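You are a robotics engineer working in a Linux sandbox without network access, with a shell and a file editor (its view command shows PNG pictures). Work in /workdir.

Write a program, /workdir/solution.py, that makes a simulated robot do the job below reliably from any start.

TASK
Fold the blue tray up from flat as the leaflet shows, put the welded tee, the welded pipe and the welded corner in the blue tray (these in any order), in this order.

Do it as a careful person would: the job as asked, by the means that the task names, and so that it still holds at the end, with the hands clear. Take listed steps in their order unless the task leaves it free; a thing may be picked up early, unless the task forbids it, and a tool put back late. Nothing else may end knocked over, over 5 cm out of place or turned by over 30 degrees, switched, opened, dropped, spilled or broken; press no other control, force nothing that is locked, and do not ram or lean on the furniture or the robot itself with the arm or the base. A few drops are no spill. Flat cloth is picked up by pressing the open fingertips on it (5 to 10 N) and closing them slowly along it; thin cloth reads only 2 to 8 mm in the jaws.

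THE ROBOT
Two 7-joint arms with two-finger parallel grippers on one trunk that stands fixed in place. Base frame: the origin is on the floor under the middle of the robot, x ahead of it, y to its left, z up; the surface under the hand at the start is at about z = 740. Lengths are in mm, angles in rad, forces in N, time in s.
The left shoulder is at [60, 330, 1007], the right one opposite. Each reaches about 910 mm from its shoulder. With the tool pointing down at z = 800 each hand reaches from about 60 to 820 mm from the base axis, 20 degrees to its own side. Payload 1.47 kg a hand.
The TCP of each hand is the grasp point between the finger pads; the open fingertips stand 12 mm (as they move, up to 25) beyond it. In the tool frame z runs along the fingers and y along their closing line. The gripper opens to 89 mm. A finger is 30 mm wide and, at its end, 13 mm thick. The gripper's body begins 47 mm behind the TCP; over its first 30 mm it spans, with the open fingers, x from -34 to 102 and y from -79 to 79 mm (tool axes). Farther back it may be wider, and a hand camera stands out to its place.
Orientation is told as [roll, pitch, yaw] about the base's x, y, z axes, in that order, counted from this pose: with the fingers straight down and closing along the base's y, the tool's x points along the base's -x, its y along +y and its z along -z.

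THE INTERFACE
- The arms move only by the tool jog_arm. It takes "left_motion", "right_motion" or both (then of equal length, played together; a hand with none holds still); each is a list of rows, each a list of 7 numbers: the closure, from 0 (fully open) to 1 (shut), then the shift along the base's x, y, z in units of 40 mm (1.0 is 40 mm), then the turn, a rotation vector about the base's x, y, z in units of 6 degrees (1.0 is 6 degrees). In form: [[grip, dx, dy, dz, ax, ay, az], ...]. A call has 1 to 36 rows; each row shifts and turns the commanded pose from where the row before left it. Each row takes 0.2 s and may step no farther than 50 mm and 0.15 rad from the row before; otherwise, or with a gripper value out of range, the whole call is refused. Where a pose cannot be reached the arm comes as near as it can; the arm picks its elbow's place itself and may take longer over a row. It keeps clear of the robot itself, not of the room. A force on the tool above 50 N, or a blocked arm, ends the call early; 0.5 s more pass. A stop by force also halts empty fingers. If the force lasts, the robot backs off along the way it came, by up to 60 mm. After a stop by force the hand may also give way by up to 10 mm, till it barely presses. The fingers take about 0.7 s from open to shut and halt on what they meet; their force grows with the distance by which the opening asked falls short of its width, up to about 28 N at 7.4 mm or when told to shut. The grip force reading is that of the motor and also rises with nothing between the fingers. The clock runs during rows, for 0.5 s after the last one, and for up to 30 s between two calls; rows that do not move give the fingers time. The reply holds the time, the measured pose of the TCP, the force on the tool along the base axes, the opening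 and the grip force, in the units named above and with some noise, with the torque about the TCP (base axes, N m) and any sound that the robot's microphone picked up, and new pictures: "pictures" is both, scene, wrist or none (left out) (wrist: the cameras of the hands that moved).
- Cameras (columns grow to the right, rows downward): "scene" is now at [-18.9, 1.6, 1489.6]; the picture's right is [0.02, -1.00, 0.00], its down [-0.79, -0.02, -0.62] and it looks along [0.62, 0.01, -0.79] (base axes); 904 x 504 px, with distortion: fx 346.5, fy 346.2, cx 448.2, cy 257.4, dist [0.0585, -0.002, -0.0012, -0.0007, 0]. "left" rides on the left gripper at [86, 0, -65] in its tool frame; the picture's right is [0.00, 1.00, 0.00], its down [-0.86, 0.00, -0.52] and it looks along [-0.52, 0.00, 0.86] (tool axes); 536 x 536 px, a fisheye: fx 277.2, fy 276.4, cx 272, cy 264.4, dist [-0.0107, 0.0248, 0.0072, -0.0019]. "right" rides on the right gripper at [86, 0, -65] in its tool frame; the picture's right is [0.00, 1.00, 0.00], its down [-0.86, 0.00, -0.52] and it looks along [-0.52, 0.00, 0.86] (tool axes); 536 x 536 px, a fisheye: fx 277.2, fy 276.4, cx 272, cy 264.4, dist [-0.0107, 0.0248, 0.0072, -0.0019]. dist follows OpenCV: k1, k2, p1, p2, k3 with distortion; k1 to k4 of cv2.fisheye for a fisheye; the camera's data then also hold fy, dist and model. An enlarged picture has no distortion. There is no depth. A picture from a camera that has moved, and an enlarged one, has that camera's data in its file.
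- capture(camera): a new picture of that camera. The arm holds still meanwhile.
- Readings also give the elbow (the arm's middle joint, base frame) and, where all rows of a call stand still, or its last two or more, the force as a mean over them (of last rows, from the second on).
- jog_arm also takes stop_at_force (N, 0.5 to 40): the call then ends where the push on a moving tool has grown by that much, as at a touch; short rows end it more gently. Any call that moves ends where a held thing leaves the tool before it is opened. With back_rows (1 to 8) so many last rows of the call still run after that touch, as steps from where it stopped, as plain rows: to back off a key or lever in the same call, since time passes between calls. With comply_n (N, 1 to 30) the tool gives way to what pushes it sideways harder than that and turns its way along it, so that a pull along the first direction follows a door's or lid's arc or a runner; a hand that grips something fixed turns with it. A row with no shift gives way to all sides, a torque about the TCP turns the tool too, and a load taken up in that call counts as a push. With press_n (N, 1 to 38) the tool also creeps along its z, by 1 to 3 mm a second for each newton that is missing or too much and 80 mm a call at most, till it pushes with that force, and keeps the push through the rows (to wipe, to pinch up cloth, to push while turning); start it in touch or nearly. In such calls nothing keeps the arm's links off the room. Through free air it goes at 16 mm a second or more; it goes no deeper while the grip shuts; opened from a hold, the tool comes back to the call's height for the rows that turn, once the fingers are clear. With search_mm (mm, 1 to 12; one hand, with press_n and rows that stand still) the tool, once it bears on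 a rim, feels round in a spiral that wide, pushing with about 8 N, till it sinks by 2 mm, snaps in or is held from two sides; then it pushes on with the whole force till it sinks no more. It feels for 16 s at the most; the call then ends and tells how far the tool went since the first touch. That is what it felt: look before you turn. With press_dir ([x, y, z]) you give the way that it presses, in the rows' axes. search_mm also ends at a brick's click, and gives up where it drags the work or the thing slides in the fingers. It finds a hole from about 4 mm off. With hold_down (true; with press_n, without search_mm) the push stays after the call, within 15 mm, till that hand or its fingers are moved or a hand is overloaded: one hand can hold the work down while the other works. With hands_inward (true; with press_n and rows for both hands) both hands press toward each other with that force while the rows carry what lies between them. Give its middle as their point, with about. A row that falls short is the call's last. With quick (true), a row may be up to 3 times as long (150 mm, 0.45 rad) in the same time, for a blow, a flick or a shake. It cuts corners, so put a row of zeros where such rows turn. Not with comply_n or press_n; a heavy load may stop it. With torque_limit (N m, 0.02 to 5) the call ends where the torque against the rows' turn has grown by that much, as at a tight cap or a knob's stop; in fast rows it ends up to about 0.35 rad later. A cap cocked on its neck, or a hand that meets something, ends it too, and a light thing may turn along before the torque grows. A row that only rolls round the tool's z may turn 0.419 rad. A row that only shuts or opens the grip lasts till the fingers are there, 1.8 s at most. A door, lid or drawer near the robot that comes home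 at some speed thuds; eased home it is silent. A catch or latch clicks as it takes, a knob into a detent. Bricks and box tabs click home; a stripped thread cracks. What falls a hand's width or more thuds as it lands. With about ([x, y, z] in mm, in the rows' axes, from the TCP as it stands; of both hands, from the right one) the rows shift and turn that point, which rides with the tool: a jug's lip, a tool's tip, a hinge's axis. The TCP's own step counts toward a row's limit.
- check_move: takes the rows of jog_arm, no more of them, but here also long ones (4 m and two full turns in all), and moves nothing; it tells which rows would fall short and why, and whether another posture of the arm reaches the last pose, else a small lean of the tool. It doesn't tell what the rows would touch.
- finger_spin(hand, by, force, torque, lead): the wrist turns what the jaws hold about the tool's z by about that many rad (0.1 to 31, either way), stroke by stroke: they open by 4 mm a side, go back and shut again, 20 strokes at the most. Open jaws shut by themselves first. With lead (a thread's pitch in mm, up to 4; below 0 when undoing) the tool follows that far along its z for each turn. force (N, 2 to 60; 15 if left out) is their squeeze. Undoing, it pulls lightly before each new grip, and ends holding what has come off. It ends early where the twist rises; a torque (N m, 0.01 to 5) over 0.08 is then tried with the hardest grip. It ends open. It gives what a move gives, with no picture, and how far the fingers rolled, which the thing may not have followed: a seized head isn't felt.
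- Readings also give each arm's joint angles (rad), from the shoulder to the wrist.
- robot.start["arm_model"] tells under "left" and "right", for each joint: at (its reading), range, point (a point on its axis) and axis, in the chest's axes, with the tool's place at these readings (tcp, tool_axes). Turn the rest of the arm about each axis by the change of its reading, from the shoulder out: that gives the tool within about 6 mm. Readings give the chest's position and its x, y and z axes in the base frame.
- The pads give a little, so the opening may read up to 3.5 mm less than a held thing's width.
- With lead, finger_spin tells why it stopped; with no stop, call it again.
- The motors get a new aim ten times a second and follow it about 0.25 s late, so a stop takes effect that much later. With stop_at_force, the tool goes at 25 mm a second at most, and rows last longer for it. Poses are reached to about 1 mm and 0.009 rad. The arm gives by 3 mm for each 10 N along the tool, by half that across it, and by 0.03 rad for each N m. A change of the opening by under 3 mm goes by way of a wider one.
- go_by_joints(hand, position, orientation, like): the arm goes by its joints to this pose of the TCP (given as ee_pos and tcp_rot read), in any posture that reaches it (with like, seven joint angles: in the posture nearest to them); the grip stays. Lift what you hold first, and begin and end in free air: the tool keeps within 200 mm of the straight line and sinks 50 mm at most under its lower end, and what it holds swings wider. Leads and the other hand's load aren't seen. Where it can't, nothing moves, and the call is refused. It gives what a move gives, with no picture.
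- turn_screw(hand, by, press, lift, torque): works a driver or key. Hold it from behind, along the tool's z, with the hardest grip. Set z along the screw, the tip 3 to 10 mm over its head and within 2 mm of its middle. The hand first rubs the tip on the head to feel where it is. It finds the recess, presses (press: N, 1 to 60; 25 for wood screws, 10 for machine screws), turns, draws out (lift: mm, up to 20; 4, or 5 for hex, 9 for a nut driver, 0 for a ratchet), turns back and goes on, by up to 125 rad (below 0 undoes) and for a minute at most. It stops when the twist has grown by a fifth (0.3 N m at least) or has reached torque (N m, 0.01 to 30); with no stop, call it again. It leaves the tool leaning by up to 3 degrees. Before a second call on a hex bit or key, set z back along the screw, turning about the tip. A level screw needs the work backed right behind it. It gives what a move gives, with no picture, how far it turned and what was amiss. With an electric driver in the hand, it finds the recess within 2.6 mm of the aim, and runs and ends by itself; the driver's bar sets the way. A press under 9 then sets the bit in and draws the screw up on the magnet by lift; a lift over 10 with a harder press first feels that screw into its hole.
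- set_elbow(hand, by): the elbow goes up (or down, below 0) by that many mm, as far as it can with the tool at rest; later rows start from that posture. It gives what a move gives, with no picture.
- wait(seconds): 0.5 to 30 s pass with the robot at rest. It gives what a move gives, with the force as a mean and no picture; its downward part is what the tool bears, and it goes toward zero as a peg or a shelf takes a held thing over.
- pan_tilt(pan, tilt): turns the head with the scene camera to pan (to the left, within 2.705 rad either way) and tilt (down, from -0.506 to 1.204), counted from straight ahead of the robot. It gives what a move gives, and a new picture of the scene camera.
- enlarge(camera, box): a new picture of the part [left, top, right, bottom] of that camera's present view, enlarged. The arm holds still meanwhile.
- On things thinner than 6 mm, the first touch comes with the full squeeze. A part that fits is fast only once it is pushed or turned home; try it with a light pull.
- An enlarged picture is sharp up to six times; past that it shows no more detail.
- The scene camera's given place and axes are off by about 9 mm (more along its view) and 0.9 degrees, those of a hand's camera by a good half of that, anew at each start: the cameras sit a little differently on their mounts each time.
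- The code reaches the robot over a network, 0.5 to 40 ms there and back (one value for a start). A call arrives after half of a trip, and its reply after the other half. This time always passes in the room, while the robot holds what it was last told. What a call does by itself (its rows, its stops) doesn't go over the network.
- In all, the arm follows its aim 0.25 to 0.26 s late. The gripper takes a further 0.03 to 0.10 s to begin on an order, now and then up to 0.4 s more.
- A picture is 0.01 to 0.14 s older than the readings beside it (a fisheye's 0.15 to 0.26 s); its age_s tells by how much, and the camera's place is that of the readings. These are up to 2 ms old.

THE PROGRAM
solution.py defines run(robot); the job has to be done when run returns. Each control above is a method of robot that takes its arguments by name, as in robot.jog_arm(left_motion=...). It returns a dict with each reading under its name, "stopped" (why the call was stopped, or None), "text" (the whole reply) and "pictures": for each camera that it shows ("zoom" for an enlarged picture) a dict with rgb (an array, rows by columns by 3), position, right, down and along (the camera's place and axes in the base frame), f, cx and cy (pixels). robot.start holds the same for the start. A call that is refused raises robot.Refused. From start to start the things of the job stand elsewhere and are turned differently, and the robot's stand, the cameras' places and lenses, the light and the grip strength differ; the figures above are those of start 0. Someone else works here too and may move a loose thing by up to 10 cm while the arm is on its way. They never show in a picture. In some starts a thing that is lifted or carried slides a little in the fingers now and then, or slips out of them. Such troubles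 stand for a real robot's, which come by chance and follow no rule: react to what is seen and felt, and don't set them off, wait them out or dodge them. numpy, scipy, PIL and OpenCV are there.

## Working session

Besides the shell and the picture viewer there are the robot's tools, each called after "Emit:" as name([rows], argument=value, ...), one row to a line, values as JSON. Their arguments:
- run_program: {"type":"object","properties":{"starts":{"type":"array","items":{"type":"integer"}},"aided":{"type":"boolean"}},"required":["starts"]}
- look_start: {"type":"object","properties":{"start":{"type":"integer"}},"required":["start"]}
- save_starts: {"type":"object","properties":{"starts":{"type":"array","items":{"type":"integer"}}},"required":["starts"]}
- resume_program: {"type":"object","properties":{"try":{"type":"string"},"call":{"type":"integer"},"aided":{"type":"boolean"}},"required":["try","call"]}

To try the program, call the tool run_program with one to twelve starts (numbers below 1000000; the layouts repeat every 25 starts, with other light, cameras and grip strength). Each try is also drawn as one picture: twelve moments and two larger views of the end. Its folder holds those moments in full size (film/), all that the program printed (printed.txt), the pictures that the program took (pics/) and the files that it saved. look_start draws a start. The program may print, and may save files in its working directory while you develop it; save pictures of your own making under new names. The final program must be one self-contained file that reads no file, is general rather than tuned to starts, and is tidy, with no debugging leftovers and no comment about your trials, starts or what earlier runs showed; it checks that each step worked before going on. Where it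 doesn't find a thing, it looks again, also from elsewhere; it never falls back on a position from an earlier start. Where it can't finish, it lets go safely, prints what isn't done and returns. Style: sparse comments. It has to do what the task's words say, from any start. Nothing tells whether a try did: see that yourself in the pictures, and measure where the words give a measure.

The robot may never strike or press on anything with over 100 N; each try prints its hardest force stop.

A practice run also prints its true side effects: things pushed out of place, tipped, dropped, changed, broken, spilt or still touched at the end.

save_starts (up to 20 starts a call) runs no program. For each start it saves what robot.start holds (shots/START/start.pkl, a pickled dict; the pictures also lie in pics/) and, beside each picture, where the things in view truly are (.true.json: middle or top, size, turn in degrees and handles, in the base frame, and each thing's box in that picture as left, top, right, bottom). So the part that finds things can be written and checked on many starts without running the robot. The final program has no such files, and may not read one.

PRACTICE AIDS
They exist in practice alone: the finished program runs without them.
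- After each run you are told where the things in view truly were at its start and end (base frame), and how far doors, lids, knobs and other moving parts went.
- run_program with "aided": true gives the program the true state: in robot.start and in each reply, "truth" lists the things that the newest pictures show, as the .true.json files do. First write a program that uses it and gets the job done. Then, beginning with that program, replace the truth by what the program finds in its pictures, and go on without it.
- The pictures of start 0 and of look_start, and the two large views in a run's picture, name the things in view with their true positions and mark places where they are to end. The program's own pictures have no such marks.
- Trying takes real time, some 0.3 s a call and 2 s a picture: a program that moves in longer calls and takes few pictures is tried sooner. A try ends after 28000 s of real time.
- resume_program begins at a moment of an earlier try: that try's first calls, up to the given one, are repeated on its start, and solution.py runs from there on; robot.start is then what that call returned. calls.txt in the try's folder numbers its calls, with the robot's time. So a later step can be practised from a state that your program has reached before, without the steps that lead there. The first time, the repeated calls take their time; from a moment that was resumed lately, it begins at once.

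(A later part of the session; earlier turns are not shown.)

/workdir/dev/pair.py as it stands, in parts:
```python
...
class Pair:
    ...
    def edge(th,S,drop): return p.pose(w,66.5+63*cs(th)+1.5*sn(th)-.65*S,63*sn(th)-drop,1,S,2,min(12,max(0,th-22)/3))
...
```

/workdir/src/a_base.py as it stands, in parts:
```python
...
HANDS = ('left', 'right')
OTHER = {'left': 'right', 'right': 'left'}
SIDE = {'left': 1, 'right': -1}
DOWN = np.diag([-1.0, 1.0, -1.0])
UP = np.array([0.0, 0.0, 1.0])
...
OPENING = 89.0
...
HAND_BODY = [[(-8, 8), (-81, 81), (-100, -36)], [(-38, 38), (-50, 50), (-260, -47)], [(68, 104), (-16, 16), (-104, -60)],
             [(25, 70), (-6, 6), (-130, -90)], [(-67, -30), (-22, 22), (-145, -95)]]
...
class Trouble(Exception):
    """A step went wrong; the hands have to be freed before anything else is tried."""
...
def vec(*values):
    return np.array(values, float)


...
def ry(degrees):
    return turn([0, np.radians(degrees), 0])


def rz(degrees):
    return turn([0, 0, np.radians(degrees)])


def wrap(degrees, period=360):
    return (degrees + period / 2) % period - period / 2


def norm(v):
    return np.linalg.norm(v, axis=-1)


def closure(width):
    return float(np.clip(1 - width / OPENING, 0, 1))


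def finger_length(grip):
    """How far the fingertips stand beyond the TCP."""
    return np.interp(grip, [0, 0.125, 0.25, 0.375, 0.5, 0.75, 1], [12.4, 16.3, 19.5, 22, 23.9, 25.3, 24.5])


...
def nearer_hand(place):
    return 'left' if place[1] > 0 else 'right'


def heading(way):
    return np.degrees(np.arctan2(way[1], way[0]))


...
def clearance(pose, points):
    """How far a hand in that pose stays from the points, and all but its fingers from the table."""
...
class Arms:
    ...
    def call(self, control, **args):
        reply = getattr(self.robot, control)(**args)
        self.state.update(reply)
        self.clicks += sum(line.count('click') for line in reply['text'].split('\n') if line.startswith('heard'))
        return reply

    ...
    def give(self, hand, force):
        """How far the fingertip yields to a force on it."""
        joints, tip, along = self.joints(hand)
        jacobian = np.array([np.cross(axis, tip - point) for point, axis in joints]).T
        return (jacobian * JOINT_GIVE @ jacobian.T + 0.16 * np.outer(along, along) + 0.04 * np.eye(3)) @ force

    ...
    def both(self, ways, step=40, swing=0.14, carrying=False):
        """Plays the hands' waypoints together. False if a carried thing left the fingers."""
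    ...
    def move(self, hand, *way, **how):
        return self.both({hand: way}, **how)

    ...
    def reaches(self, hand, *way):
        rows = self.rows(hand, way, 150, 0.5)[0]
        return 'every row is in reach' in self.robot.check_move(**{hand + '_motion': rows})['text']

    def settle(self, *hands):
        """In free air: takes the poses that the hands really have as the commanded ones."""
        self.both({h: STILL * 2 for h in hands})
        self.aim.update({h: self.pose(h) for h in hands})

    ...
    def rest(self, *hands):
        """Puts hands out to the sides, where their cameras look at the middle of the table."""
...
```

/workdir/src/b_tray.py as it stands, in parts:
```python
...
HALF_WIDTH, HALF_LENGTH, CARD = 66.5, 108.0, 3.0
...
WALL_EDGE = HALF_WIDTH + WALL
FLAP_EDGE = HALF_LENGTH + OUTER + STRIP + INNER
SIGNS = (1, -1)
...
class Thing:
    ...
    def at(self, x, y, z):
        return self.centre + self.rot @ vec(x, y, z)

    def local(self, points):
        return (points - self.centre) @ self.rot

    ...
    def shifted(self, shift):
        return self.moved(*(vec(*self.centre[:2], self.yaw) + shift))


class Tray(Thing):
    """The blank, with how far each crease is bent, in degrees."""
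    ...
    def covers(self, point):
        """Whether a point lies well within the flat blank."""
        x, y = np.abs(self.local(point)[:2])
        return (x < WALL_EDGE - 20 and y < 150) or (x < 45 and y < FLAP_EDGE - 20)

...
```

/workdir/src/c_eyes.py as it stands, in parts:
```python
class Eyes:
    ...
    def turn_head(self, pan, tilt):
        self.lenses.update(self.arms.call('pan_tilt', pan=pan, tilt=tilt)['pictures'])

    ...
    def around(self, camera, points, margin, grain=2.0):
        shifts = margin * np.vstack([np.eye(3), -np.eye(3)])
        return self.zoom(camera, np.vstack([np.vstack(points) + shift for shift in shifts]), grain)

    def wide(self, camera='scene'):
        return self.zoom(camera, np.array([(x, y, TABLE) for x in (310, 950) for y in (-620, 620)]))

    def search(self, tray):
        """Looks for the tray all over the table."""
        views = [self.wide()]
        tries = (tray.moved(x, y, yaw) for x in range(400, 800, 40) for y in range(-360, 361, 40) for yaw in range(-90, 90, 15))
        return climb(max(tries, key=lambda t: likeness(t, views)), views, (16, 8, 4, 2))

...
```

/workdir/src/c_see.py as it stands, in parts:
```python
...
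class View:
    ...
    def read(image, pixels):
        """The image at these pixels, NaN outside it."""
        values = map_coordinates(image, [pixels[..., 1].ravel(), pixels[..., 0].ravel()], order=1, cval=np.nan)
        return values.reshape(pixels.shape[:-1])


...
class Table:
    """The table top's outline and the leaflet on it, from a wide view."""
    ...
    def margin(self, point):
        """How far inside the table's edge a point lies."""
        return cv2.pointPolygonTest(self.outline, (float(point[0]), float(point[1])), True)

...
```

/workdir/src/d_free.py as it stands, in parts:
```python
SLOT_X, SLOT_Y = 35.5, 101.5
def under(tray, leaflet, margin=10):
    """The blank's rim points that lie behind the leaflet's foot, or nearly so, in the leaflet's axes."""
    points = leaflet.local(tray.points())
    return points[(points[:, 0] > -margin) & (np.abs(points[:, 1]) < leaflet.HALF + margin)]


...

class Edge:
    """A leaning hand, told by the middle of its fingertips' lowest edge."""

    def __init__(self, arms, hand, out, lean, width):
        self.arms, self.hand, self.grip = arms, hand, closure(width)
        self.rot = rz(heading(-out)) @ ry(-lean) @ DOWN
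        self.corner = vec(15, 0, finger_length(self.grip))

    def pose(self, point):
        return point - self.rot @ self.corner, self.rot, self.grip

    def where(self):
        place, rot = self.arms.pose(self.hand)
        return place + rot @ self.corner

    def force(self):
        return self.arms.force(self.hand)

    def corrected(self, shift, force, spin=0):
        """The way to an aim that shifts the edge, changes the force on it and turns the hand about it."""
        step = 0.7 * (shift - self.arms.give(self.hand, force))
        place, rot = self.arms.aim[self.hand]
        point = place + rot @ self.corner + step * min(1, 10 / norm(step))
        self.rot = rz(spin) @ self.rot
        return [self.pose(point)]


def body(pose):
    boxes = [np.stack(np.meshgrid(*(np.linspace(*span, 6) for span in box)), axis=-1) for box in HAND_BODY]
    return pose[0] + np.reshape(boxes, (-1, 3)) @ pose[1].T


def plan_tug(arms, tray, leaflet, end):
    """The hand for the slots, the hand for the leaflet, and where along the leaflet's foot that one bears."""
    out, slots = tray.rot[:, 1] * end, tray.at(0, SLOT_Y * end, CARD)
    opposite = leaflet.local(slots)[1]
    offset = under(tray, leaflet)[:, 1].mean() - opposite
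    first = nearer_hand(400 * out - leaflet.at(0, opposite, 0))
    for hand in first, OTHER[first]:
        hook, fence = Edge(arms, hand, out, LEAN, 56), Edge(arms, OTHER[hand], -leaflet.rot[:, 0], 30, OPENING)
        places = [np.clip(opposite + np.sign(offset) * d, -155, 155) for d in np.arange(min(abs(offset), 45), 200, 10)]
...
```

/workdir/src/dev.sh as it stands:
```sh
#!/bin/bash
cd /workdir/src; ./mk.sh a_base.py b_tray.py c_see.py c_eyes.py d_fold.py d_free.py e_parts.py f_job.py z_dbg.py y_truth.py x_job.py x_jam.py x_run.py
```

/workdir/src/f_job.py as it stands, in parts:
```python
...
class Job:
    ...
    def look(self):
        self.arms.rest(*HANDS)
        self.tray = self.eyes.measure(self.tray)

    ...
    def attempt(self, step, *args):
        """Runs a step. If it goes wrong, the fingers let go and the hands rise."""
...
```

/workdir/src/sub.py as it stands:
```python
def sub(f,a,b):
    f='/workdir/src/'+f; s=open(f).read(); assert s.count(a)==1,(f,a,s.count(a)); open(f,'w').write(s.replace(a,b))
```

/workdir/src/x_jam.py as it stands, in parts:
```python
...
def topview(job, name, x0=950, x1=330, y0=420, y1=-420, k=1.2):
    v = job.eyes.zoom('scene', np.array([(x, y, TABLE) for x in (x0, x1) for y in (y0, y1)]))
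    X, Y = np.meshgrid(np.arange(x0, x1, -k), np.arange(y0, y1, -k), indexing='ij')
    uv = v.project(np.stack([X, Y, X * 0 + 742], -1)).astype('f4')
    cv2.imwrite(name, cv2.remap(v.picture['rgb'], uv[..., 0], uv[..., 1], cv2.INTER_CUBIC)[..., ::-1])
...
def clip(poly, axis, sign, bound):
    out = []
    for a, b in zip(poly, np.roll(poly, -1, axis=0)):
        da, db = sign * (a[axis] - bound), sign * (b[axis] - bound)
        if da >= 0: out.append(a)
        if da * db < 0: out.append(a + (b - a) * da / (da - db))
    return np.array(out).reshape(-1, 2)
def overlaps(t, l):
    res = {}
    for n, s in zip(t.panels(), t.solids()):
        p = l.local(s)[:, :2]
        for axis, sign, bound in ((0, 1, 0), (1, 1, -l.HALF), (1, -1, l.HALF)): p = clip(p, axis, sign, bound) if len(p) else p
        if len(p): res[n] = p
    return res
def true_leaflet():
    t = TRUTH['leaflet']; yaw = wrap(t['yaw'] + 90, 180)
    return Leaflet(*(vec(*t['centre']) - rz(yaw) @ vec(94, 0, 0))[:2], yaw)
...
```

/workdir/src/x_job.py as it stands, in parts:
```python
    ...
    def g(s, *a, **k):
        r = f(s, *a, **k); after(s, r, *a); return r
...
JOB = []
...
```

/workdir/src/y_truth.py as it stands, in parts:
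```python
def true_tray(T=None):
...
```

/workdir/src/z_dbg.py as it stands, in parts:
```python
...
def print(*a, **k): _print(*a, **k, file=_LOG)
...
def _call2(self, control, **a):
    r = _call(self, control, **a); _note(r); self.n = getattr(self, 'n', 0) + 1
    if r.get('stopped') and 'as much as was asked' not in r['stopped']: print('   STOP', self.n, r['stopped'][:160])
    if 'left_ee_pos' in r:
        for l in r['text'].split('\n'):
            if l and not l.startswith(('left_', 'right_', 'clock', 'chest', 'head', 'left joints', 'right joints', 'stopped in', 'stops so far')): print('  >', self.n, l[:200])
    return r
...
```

```bash
cd /workdir/src; python3 - <<'E'
s = open('d_free.py').read()
head = s[:s.index('class Edge')]
open('d_free.py', 'w').write(head + '''class Edge:
    """A hand that leans outward, told by the middle of its fingertips' lowest edge. Its camera is below or above."""

    def __init__(self, arms, hand, out, lean, width, below=True):
        self.arms, self.hand, self.grip = arms, hand, closure(width)
        self.rot = rz(heading(-out)) @ ry(-lean) @ rz(0 if below else 180) @ DOWN
        self.corner = vec(15 if below else -15, 0, finger_length(self.grip))

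    def pose(self, point):
        return point - self.rot @ self.corner, self.rot, self.grip

    def where(self):
        place, rot = self.arms.pose(self.hand)
        return place + rot @ self.corner

    def force(self):
        return self.arms.force(self.hand)

    def corrected(self, shift, force, spin=0):
        """The way to an aim that shifts the edge, changes the force on it and turns the hand about it."""
        step = 0.8 * (shift - self.arms.give(self.hand, force))
        place, rot = self.arms.aim[self.hand]
        point = place + rot @ self.corner + step * min(1, 12 / norm(step))
        self.rot = rz(spin) @ self.rot
        return [self.pose(point)]


def body(pose):
    boxes = [np.stack(np.meshgrid(*(np.linspace(*span, 6) for span in box)), axis=-1) for box in HAND_BODY]
    return pose[0] + np.reshape(boxes, (-1, 3)) @ pose[1].T


class Tug:
    """One hand holds the leaflet back, the other draws the blank out from under it, by its slots or by friction."""

    def __init__(self, arms, eyes, tray, table):
        self.arms, self.eyes, self.tray, self.table, self.leaflet = arms, eyes, tray, table, table.leaflet
        self.back, self.side = self.leaflet.rot.T[:2]
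        self.end = -np.sign(tray.rot[:, 1] @ self.back)
        self.slotted = abs(tray.rot[:, 1] @ self.back) > 0.55
        self.plan()

    def holds(self, pinch):
        """Where the blank may be taken, the best place first."""
        if self.slotted:
            return [self.tray.at(0, SLOT_Y * self.end, CARD)]
        spots = [self.leaflet.at(-x, pinch + y, CARD) for x in range(130, 260, 10) for y in range(-100, 101, 10)]
        return sorted((spot for spot in spots if self.room(spot) > 25),
                      key=lambda spot: 1.5 * abs(self.leaflet.local(spot)[1] - pinch) - self.room(spot))

    def room(self, spot):
        """How far both fingers can slide away from the leaflet on the blank."""
        return next(d for d in range(0, 600, 5)
                    if not all(self.tray.covers(spot - self.back * d + self.side * 40 * s) for s in SIGNS))

    def plan(self):
        arms, leaflet = self.arms, self.leaflet
        pinch = under(self.tray, leaflet)[:, 1].mean()
        out = self.tray.rot[:, 1] * self.end if self.slotted else -self.back
        for self.spot in self.holds(pinch):
            opposite = leaflet.local(self.spot)[1]
            self.along = np.clip(opposite + np.clip(pinch - opposite, -35, 35), -150, 150)
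            first = nearer_hand(400 * out - leaflet.at(0, self.along, 0))
            for hand in first, OTHER[first]:
                self.hook = Edge(arms, hand, out, 22 if self.slotted else 30, 56)
                self.fence = Edge(arms, OTHER[hand], -self.back, 35, OPENING, False)
                if (clearance(self.hook.pose(self.spot), body(self.fence.pose(leaflet.at(-45, self.along, 10)))) > 12
                        and arms.reaches(self.fence.hand, *self.way_in(), self.fence.pose(leaflet.at(-10, self.along, 8)))):
                    return
        raise Trouble('the leaflet is out of reach')

    def way_in(self):
        side = SIDE[self.fence.hand]
        return [(vec(540, 330 * side, 960), rz(100 * side) @ DOWN, 0),
                *(self.fence.pose(self.leaflet.at(-45, self.along, z)) for z in (150, 18))]

    def sight(self):
        points = [self.tray.at(s * 50, SLOT_Y * self.end, 0) for s in SIGNS]
        self.tray = find_slots(self.eyes.around(self.hook.hand, points, 45, 1), self.tray, self.end)
        self.spot = self.tray.at(0, SLOT_Y * self.end, CARD)

    def bear(self, seconds, ways):
        """Moves hands that bear on things and lets their forces settle. False if a jolt ended either early."""
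        try:
            self.arms.both(ways, step=4)
        except Trouble:
            return False
        if self.arms.call('wait', seconds=seconds)['stopped']:
            self.arms.aim.update({hand: self.arms.pose(hand) for hand in ways})
            return False
        return True

    def take_hold(self, home):
        arms, hook, fence = self.arms, self.hook, self.fence
        over = self.spot + (0 if not self.slotted else -self.tray.rot[:, 1] * self.end * 20)
        arms.move(fence.hand, *self.way_in())
        arms.move(hook.hand, hook.pose(over + (-40, 110 * SIDE[hook.hand], 90)), hook.pose(over + UP * 35))
        arms.settle(*HANDS)
        if self.slotted:
            before = self.tray
            self.sight()
            self.leaflet = self.leaflet.shifted((*(self.tray.centre - before.centre)[:2], 0))
        behind = np.clip(self.table.leaflet.local(home.at(0, self.along, 0))[0], -15, 15)
        self.post = self.leaflet.at(behind - 15, self.along, 8)

    def engage(self):
        """Sets the fingertips down, just inside the slots if it is by them."""
        arms, hook = self.arms, self.hook
        way = [hook.pose(self.spot - arms.give(hook.hand, UP * 10))]
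        if self.slotted:
            for _ in range(2):
                out = self.tray.rot[:, 1] * self.end
                hook.rot = Edge(arms, hook.hand, out, 22, 0).rot
                arms.move(hook.hand, hook.pose(self.spot - out * 10 + UP * 14), step=20)
                self.sight()
            way = [hook.pose(self.spot + out * d - arms.give(hook.hand, UP * force - out * pull))
                   for d, force, pull in ((-7, 0, 0), (-7, 7, 0), (4, 9, 8))]
        self.bear(0.5, {hook.hand: way})

    def draw(self):
        """Pulls till the hold gives, the hands get out of line, or it is time to look."""
        arms, hook, fence, back, side = self.arms, self.hook, self.fence, self.back, self.side
        start = taut = hook.where()
        began, strength = arms.state['clock'], 0.5
        room = 90 if self.slotted else self.room(self.spot)
        while (arms.state['clock'] < began + ROUND and abs((self.post - hook.where()) @ side) < 55
               and norm(hook.where() - taut) < 40 and (start - hook.where()) @ back < room
               and self.table.margin(hook.where()) > 10):
            pull, lateral, press = hook.force() @ self.leaflet.rot
            if -fence.force() @ back > 12 * strength:
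                taut = hook.where()
            more = np.clip(strength * (PULL if self.slotted else 25) - pull, -12, 12)
            load = 7 + 0.4 * (pull + more) if self.slotted else min(35, 22 + pull + more)
            change = vec(more, np.clip(np.clip(lateral, -3, 3) - lateral, -8, 8), load - press)
            spin = np.clip(2 * arms.state[hook.hand + '_torque'][2], -2, 2)
            calm = self.bear(1 if norm(change) > 5 else 20, {fence.hand: [fence.pose(self.post)],
                             hook.hand: hook.corrected(np.zeros(3), self.leaflet.rot @ change, spin)})
            strength = min(1, strength + 0.15) if calm else max(0.4, strength - 0.2)
            WATCH_TUG(self, strength)

    def let_go(self):
        arms, hook, fence = self.arms, self.hook, self.fence
        for _ in range(3):
            self.bear(0.5, {edge.hand: edge.corrected(np.zeros(3), UP * 2 - edge.force()) for edge in (hook, fence)})
        arms.both({edge.hand: [edge.pose(edge.where() - self.back * 15 * (edge is fence) + UP * 30)] for edge in (hook, fence)}, step=10)
        arms.move(hook.hand, hook.pose(hook.where() + (-40, 130 * SIDE[hook.hand], 90)))
        arms.move(fence.hand, *self.way_in()[1::-1])


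def tug(arms, eyes, tray, table, home):
    hands = Tug(arms, eyes, tray, table)
    hands.take_hold(home)
    hands.engage()
    hands.draw()
    hands.let_go()
''')
E
cat > x_run.py <<'E'
PULL, ROUND = 32, 600
LAST = [-99, 0]
def truth_now(eyes, l):
    eyes.around('scene', [l.at(60, 0, 120)], 60); eyes.around('scene', [JOB[0].tray.centre], 60)
    return true_tray(), true_leaflet()
def state(t, l): return ' '.join(['T %d %d %d L %d %d %d' % (*t.centre[:2], t.yaw, *l.centre[:2], l.yaw)] + ['%s:%.0f@%.0f' % (n[0][0], p[:, 0].max(), p[:, 1].mean()) for n, p in overlaps(t, l).items()])
def WATCH_TUG(g, strength):
    arms = g.arms; LAST[1] += 1
    if arms.state['clock'] < LAST[0] + 100 and LAST[1] < 8: return
    LAST[:] = arms.state['clock'], 0
    st = dict(arms.state); t, l = truth_now(g.eyes, g.leaflet); arms.state.update(st)
    H = t.local(g.hook.where()); H[1] = abs(H[1]) - SLOT_Y; I = lambda v: np.round(v).astype(int)
    print(arms.n, 't=%.0f s%.1f' % (arms.state['clock'], strength), 'H', I(H), I(g.hook.force() @ l.rot), 'dy%.0f' % wrap(heading(g.hook.rot[:, 1]) - t.yaw, 180), 'F', I(l.local(g.fence.where())), I(g.fence.force() @ l.rot), state(t, l))
_fs = find_slots
def find_slots(view, tray, end):
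    r = _fs(view, tray, end); t = true_tray()
    print('   slots', t.local(r.at(0, SLOT_Y * end, 0))[:2], '%.1f' % wrap(r.yaw - t.yaw, 180)); return r
def MAIN(robot):
    job = Job(robot); arms = job.arms; home = None
    arms.rest(*HANDS); job.eyes.turn_head(0, 0.9)
    for k in range(4):
        arms.rest(*HANDS)
        job.tray = job.eyes.search(Tray(0, 0, 0)); table = Table(job.eyes.wide())
        tray, l = truth_now(job.eyes, table.leaflet); table.leaflet = l; home = home or l; job.tray = tray
        print('==', arms.n, 't=%.0f' % arms.state['clock'], state(tray, l))
        if not len(under(tray, l, 3)) or k == 3: break
        LAST[1] = 6
        job.attempt(tug, arms, job.eyes, tray, table, home)
    topview(job, 'top1.png')
E
export PYTHONPATH=/workdir/src; python3 - <<'E'
from sub import sub
sub('b_tray.py','return (x < WALL_EDGE - 20 and y < 150) or (x < 45 and y < FLAP_EDGE - 20)','return (x < WALL_EDGE - 12 and y < 155) or (x < 52 and y < FLAP_EDGE - 12)')
sub('z_dbg.py',"r['stopped'][:160])","re.sub('the force on the tool |.the readings are.*|; the commanded.*|stopped ', '', r['stopped'])[:100])")
E
./dev.sh
```

```text
(no output)
```

```bash
cd /workdir/src; ls -la; cat d_free.py; cat x_run.py
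```

```text
total 184
drwxr-xr-x 2 agent agent  4096 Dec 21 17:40 .
drwxr-xr-x 9 agent agent  4096 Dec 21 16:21 ..
-rw-r--r-- 1 agent agent  9605 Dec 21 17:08 a_base.py
-rw-r--r-- 1 agent agent  7382 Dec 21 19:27 b_tray.py
-rw-r--r-- 1 agent agent  4481 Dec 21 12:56 c_eyes.py
-rw-r--r-- 1 agent agent 13728 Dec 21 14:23 c_see.py
-rw-r--r-- 1 agent agent 14977 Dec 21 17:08 d_fold.py
-rw-r--r-- 1 agent agent  9235 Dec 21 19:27 d_free.py
-rwxr-xr-x 1 agent agent   163 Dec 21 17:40 dev.sh
-rw-r--r-- 1 agent agent  4390 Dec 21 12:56 e_parts.py
-rw-r--r-- 1 agent agent  8817 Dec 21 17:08 f_job.py
-rwxr-xr-x 1 agent agent   105 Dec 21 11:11 mk.sh
-rw-r--r-- 1 agent agent   895 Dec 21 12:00 ortho.py
-rw-r--r-- 1 agent agent   774 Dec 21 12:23 rec.py
-rw-r--r-- 1 agent agent   191 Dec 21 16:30 resume.py
-rw-r--r-- 1 agent agent   132 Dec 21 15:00 sub.py
-rw-r--r-- 1 agent agent  1184 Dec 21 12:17 t1.py
-rw-r--r-- 1 agent agent  1128 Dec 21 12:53 t2.py
-rw-r--r-- 1 agent agent   605 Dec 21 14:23 t3.py
-rw-r--r-- 1 agent agent   903 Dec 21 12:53 t_load.py
-rw-r--r-- 1 agent agent  1284 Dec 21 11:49 x_click.py
-rw-r--r-- 1 agent agent   486 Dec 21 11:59 x_close.py
-rw-r--r-- 1 agent agent  3084 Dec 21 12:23 x_fold.py
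-rw-r--r-- 1 agent agent  2744 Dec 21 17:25 x_jam.py
-rw-r--r-- 1 agent agent  4208 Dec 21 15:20 x_job.py
-rw-r--r-- 1 agent agent  1786 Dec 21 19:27 x_run.py
-rw-r--r-- 1 agent agent  2035 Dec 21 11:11 x_survey.py
-rw-r--r-- 1 agent agent   895 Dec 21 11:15 y_truth.py
-rw-r--r-- 1 agent agent  4145 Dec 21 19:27 z_dbg.py


SLOT_X, SLOT_Y = 35.5, 101.5


def under(tray, leaflet, margin=10):
    """The blank's rim points that lie behind the leaflet's foot, or nearly so, in the leaflet's axes."""
    points = leaflet.local(tray.points())
    return points[(points[:, 0] > -margin) & (np.abs(points[:, 1]) < leaflet.HALF + margin)]


def find_slots(view, tray, end):
    """The blank, moved to where a close view shows the two slots at one end of its floor."""
    grid = np.stack(np.meshgrid(np.arange(-85, 86.0), SLOT_Y * end + np.arange(-40, 41.0), CARD), axis=-1)[:, :, 0]
    tint = cv2.blur(np.nan_to_num(view.read(view.tint, view.project(tray.centre + grid @ tray.rot.T))), (27, 3))
    dip = np.minimum(np.roll(tint, 6, axis=0), np.roll(tint, -6, axis=0)) - tint
    wide = cv2.dilate(dip, np.ones((3, 1)))
    pairs = np.minimum(wide[:, :-71], wide[:, 71:])[8:-8]
    if pairs.max() < 0.15 * np.median(tint):
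        raise Trouble('the slots are not to be seen')
    row, column = np.unravel_index(np.argmax(pairs), pairs.shape)
    near, far = (grid[row + 6 + np.argmax(dip[row + 6:row + 11, c]), c] for c in (column, column + 71))
    turned = tray.shifted((0, 0, heading(far - near) / 2))
    return turned.shifted((*(tray.at(*(near + far) / 2) - turned.at(0, SLOT_Y * end, CARD))[:2], 0))


class Edge:
    """A hand that leans outward, told by the middle of its fingertips' lowest edge. Its camera is below or above."""

    def __init__(self, arms, hand, out, lean, width, below=True):
        self.arms, self.hand, self.grip = arms, hand, closure(width)
        self.rot = rz(heading(-out)) @ ry(-lean) @ rz(0 if below else 180) @ DOWN
        self.corner = vec(15 if below else -15, 0, finger_length(self.grip))

    def pose(self, point):
        return point - self.rot @ self.corner, self.rot, self.grip

    def where(self):
        place, rot = self.arms.pose(self.hand)
        return place + rot @ self.corner

    def force(self):
        return self.arms.force(self.hand)

    def corrected(self, shift, force, spin=0):
        """The way to an aim that shifts the edge, changes the force on it and turns the hand about it."""
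        step = 0.8 * (shift - self.arms.give(self.hand, force))
        place, rot = self.arms.aim[self.hand]
        point = place + rot @ self.corner + step * min(1, 12 / norm(step))
        self.rot = rz(spin) @ self.rot
        return [self.pose(point)]


def body(pose):
    boxes = [np.stack(np.meshgrid(*(np.linspace(*span, 6) for span in box)), axis=-1) for box in HAND_BODY]
    return pose[0] + np.reshape(boxes, (-1, 3)) @ pose[1].T


class Tug:
    """One hand holds the leaflet back, the other draws the blank out from under it, by its slots or by friction."""

    def __init__(self, arms, eyes, tray, table):
        self.arms, self.eyes, self.tray, self.table, self.leaflet = arms, eyes, tray, table, table.leaflet
        self.back, self.side = self.leaflet.rot.T[:2]
        self.end = -np.sign(tray.rot[:, 1] @ self.back)
        self.slotted = abs(tray.rot[:, 1] @ self.back) > 0.55
        self.plan()

    def holds(self, pinch):
        """Where the blank may be taken, the best place first."""
        if self.slotted:
            return [self.tray.at(0, SLOT_Y * self.end, CARD)]
        spots = [self.leaflet.at(-x, pinch + y, CARD) for x in range(130, 260, 10) for y in range(-100, 101, 10)]
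        return sorted((spot for spot in spots if self.room(spot) > 25),
                      key=lambda spot: 1.5 * abs(self.leaflet.local(spot)[1] - pinch) - self.room(spot))

    def room(self, spot):
        """How far both fingers can slide away from the leaflet on the blank."""
        return next(d for d in range(0, 600, 5)
                    if not all(self.tray.covers(spot - self.back * d + self.side * 40 * s) for s in SIGNS))

    def plan(self):
        arms, leaflet = self.arms, self.leaflet
        pinch = under(self.tray, leaflet)[:, 1].mean()
        out = self.tray.rot[:, 1] * self.end if self.slotted else -self.back
        for self.spot in self.holds(pinch):
            opposite = leaflet.local(self.spot)[1]
            self.along = np.clip(opposite + np.clip(pinch - opposite, -35, 35), -150, 150)
            first = nearer_hand(400 * out - leaflet.at(0, self.along, 0))
            for hand in first, OTHER[first]:
                self.hook = Edge(arms, hand, out, 22 if self.slotted else 30, 56)
                self.fence = Edge(arms, OTHER[hand], -self.back, 35, OPENING, False)
                if (clearance(self.hook.pose(self.spot), body(self.fence.pose(leaflet.at(-45, self.along, 10)))) > 12
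                        and arms.reaches(self.fence.hand, *self.way_in(), self.fence.pose(leaflet.at(-10, self.along, 8)))):
                    return
        raise Trouble('the leaflet is out of reach')

    def way_in(self):
        side = SIDE[self.fence.hand]
        return [(vec(540, 330 * side, 960), rz(100 * side) @ DOWN, 0),
                *(self.fence.pose(self.leaflet.at(-45, self.along, z)) for z in (150, 18))]

    def sight(self):
        points = [self.tray.at(s * 50, SLOT_Y * self.end, 0) for s in SIGNS]
        self.tray = find_slots(self.eyes.around(self.hook.hand, points, 45, 1), self.tray, self.end)
        self.spot = self.tray.at(0, SLOT_Y * self.end, CARD)

    def bear(self, seconds, ways):
        """Moves hands that bear on things and lets their forces settle. False if a jolt ended either early."""
        try:
            self.arms.both(ways, step=4)
        except Trouble:
            return False
        if self.arms.call('wait', seconds=seconds)['stopped']:
            self.arms.aim.update({hand: self.arms.pose(hand) for hand in ways})
            return False
        return True

    def take_hold(self, home):
        arms, hook, fence = self.arms, self.hook, self.fence
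        over = self.spot + (0 if not self.slotted else -self.tray.rot[:, 1] * self.end * 20)
        arms.move(fence.hand, *self.way_in())
        arms.move(hook.hand, hook.pose(over + (-40, 110 * SIDE[hook.hand], 90)), hook.pose(over + UP * 35))
        arms.settle(*HANDS)
        if self.slotted:
            before = self.tray
            self.sight()
            self.leaflet = self.leaflet.shifted((*(self.tray.centre - before.centre)[:2], 0))
        behind = np.clip(self.table.leaflet.local(home.at(0, self.along, 0))[0], -15, 15)
        self.post = self.leaflet.at(behind - 15, self.along, 8)

    def engage(self):
        """Sets the fingertips down, just inside the slots if it is by them."""
        arms, hook = self.arms, self.hook
        way = [hook.pose(self.spot - arms.give(hook.hand, UP * 10))]
        if self.slotted:
            for _ in range(2):
                out = self.tray.rot[:, 1] * self.end
                hook.rot = Edge(arms, hook.hand, out, 22, 0).rot
                arms.move(hook.hand, hook.pose(self.spot - out * 10 + UP * 14), step=20)
                self.sight()
            way = [hook.pose(self.spot + out * d - arms.give(hook.hand, UP * force - out * pull))
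                   for d, force, pull in ((-7, 0, 0), (-7, 7, 0), (4, 9, 8))]
        self.bear(0.5, {hook.hand: way})

    def draw(self):
        """Pulls till the hold gives, the hands get out of line, or it is time to look."""
        arms, hook, fence, back, side = self.arms, self.hook, self.fence, self.back, self.side
        start = taut = hook.where()
        began, strength = arms.state['clock'], 0.5
        room = 90 if self.slotted else self.room(self.spot)
        while (arms.state['clock'] < began + ROUND and abs((self.post - hook.where()) @ side) < 55
               and norm(hook.where() - taut) < 40 and (start - hook.where()) @ back < room
               and self.table.margin(hook.where()) > 10):
            pull, lateral, press = hook.force() @ self.leaflet.rot
            if -fence.force() @ back > 12 * strength:
                taut = hook.where()
            more = np.clip(strength * (PULL if self.slotted else 25) - pull, -12, 12)
            load = 7 + 0.4 * (pull + more) if self.slotted else min(35, 22 + pull + more)
            change = vec(more, np.clip(np.clip(lateral, -3, 3) - lateral, -8, 8), load - press)
            spin = np.clip(2 * arms.state[hook.hand + '_torque'][2], -2, 2)
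            calm = self.bear(1 if norm(change) > 5 else 20, {fence.hand: [fence.pose(self.post)],
                             hook.hand: hook.corrected(np.zeros(3), self.leaflet.rot @ change, spin)})
            strength = min(1, strength + 0.15) if calm else max(0.4, strength - 0.2)
            WATCH_TUG(self, strength)

    def let_go(self):
        arms, hook, fence = self.arms, self.hook, self.fence
        for _ in range(3):
            self.bear(0.5, {edge.hand: edge.corrected(np.zeros(3), UP * 2 - edge.force()) for edge in (hook, fence)})
        arms.both({edge.hand: [edge.pose(edge.where() - self.back * 15 * (edge is fence) + UP * 30)] for edge in (hook, fence)}, step=10)
        arms.move(hook.hand, hook.pose(hook.where() + (-40, 130 * SIDE[hook.hand], 90)))
        arms.move(fence.hand, *self.way_in()[1::-1])


def tug(arms, eyes, tray, table, home):
    hands = Tug(arms, eyes, tray, table)
    hands.take_hold(home)
    hands.engage()
    hands.draw()
    hands.let_go()
PULL, ROUND = 32, 600
LAST = [-99, 0]
def truth_now(eyes, l):
    eyes.around('scene', [l.at(60, 0, 120)], 60); eyes.around('scene', [JOB[0].tray.centre], 60)
    return true_tray(), true_leaflet()
def state(t, l): return ' '.join(['T %d %d %d L %d %d %d' % (*t.centre[:2], t.yaw, *l.centre[:2], l.yaw)] + ['%s:%.0f@%.0f' % (n[0][0], p[:, 0].max(), p[:, 1].mean()) for n, p in overlaps(t, l).items()])
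def WATCH_TUG(g, strength):
    arms = g.arms; LAST[1] += 1
    if arms.state['clock'] < LAST[0] + 100 and LAST[1] < 8: return
    LAST[:] = arms.state['clock'], 0
    st = dict(arms.state); t, l = truth_now(g.eyes, g.leaflet); arms.state.update(st)
    H = t.local(g.hook.where()); H[1] = abs(H[1]) - SLOT_Y; I = lambda v: np.round(v).astype(int)
    print(arms.n, 't=%.0f s%.1f' % (arms.state['clock'], strength), 'H', I(H), I(g.hook.force() @ l.rot), 'dy%.0f' % wrap(heading(g.hook.rot[:, 1]) - t.yaw, 180), 'F', I(l.local(g.fence.where())), I(g.fence.force() @ l.rot), state(t, l))
_fs = find_slots
def find_slots(view, tray, end):
    r = _fs(view, tray, end); t = true_tray()
    print('   slots', t.local(r.at(0, SLOT_Y * end, 0))[:2], '%.1f' % wrap(r.yaw - t.yaw, 180)); return r
def MAIN(robot):
    job = Job(robot); arms = job.arms; home = None
    arms.rest(*HANDS); job.eyes.turn_head(0, 0.9)
    for k in range(4):
        arms.rest(*HANDS)
        job.tray = job.eyes.search(Tray(0, 0, 0)); table = Table(job.eyes.wide())
        tray, l = truth_now(job.eyes, table.leaflet); table.leaflet = l; home = home or l; job.tray = tray
        print('==', arms.n, 't=%.0f' % arms.state['clock'], state(tray, l))
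        if not len(under(tray, l, 3)) or k == 3: break
        LAST[1] = 6
        job.attempt(tug, arms, job.eyes, tray, table, home)
    topview(job, 'top1.png')
```

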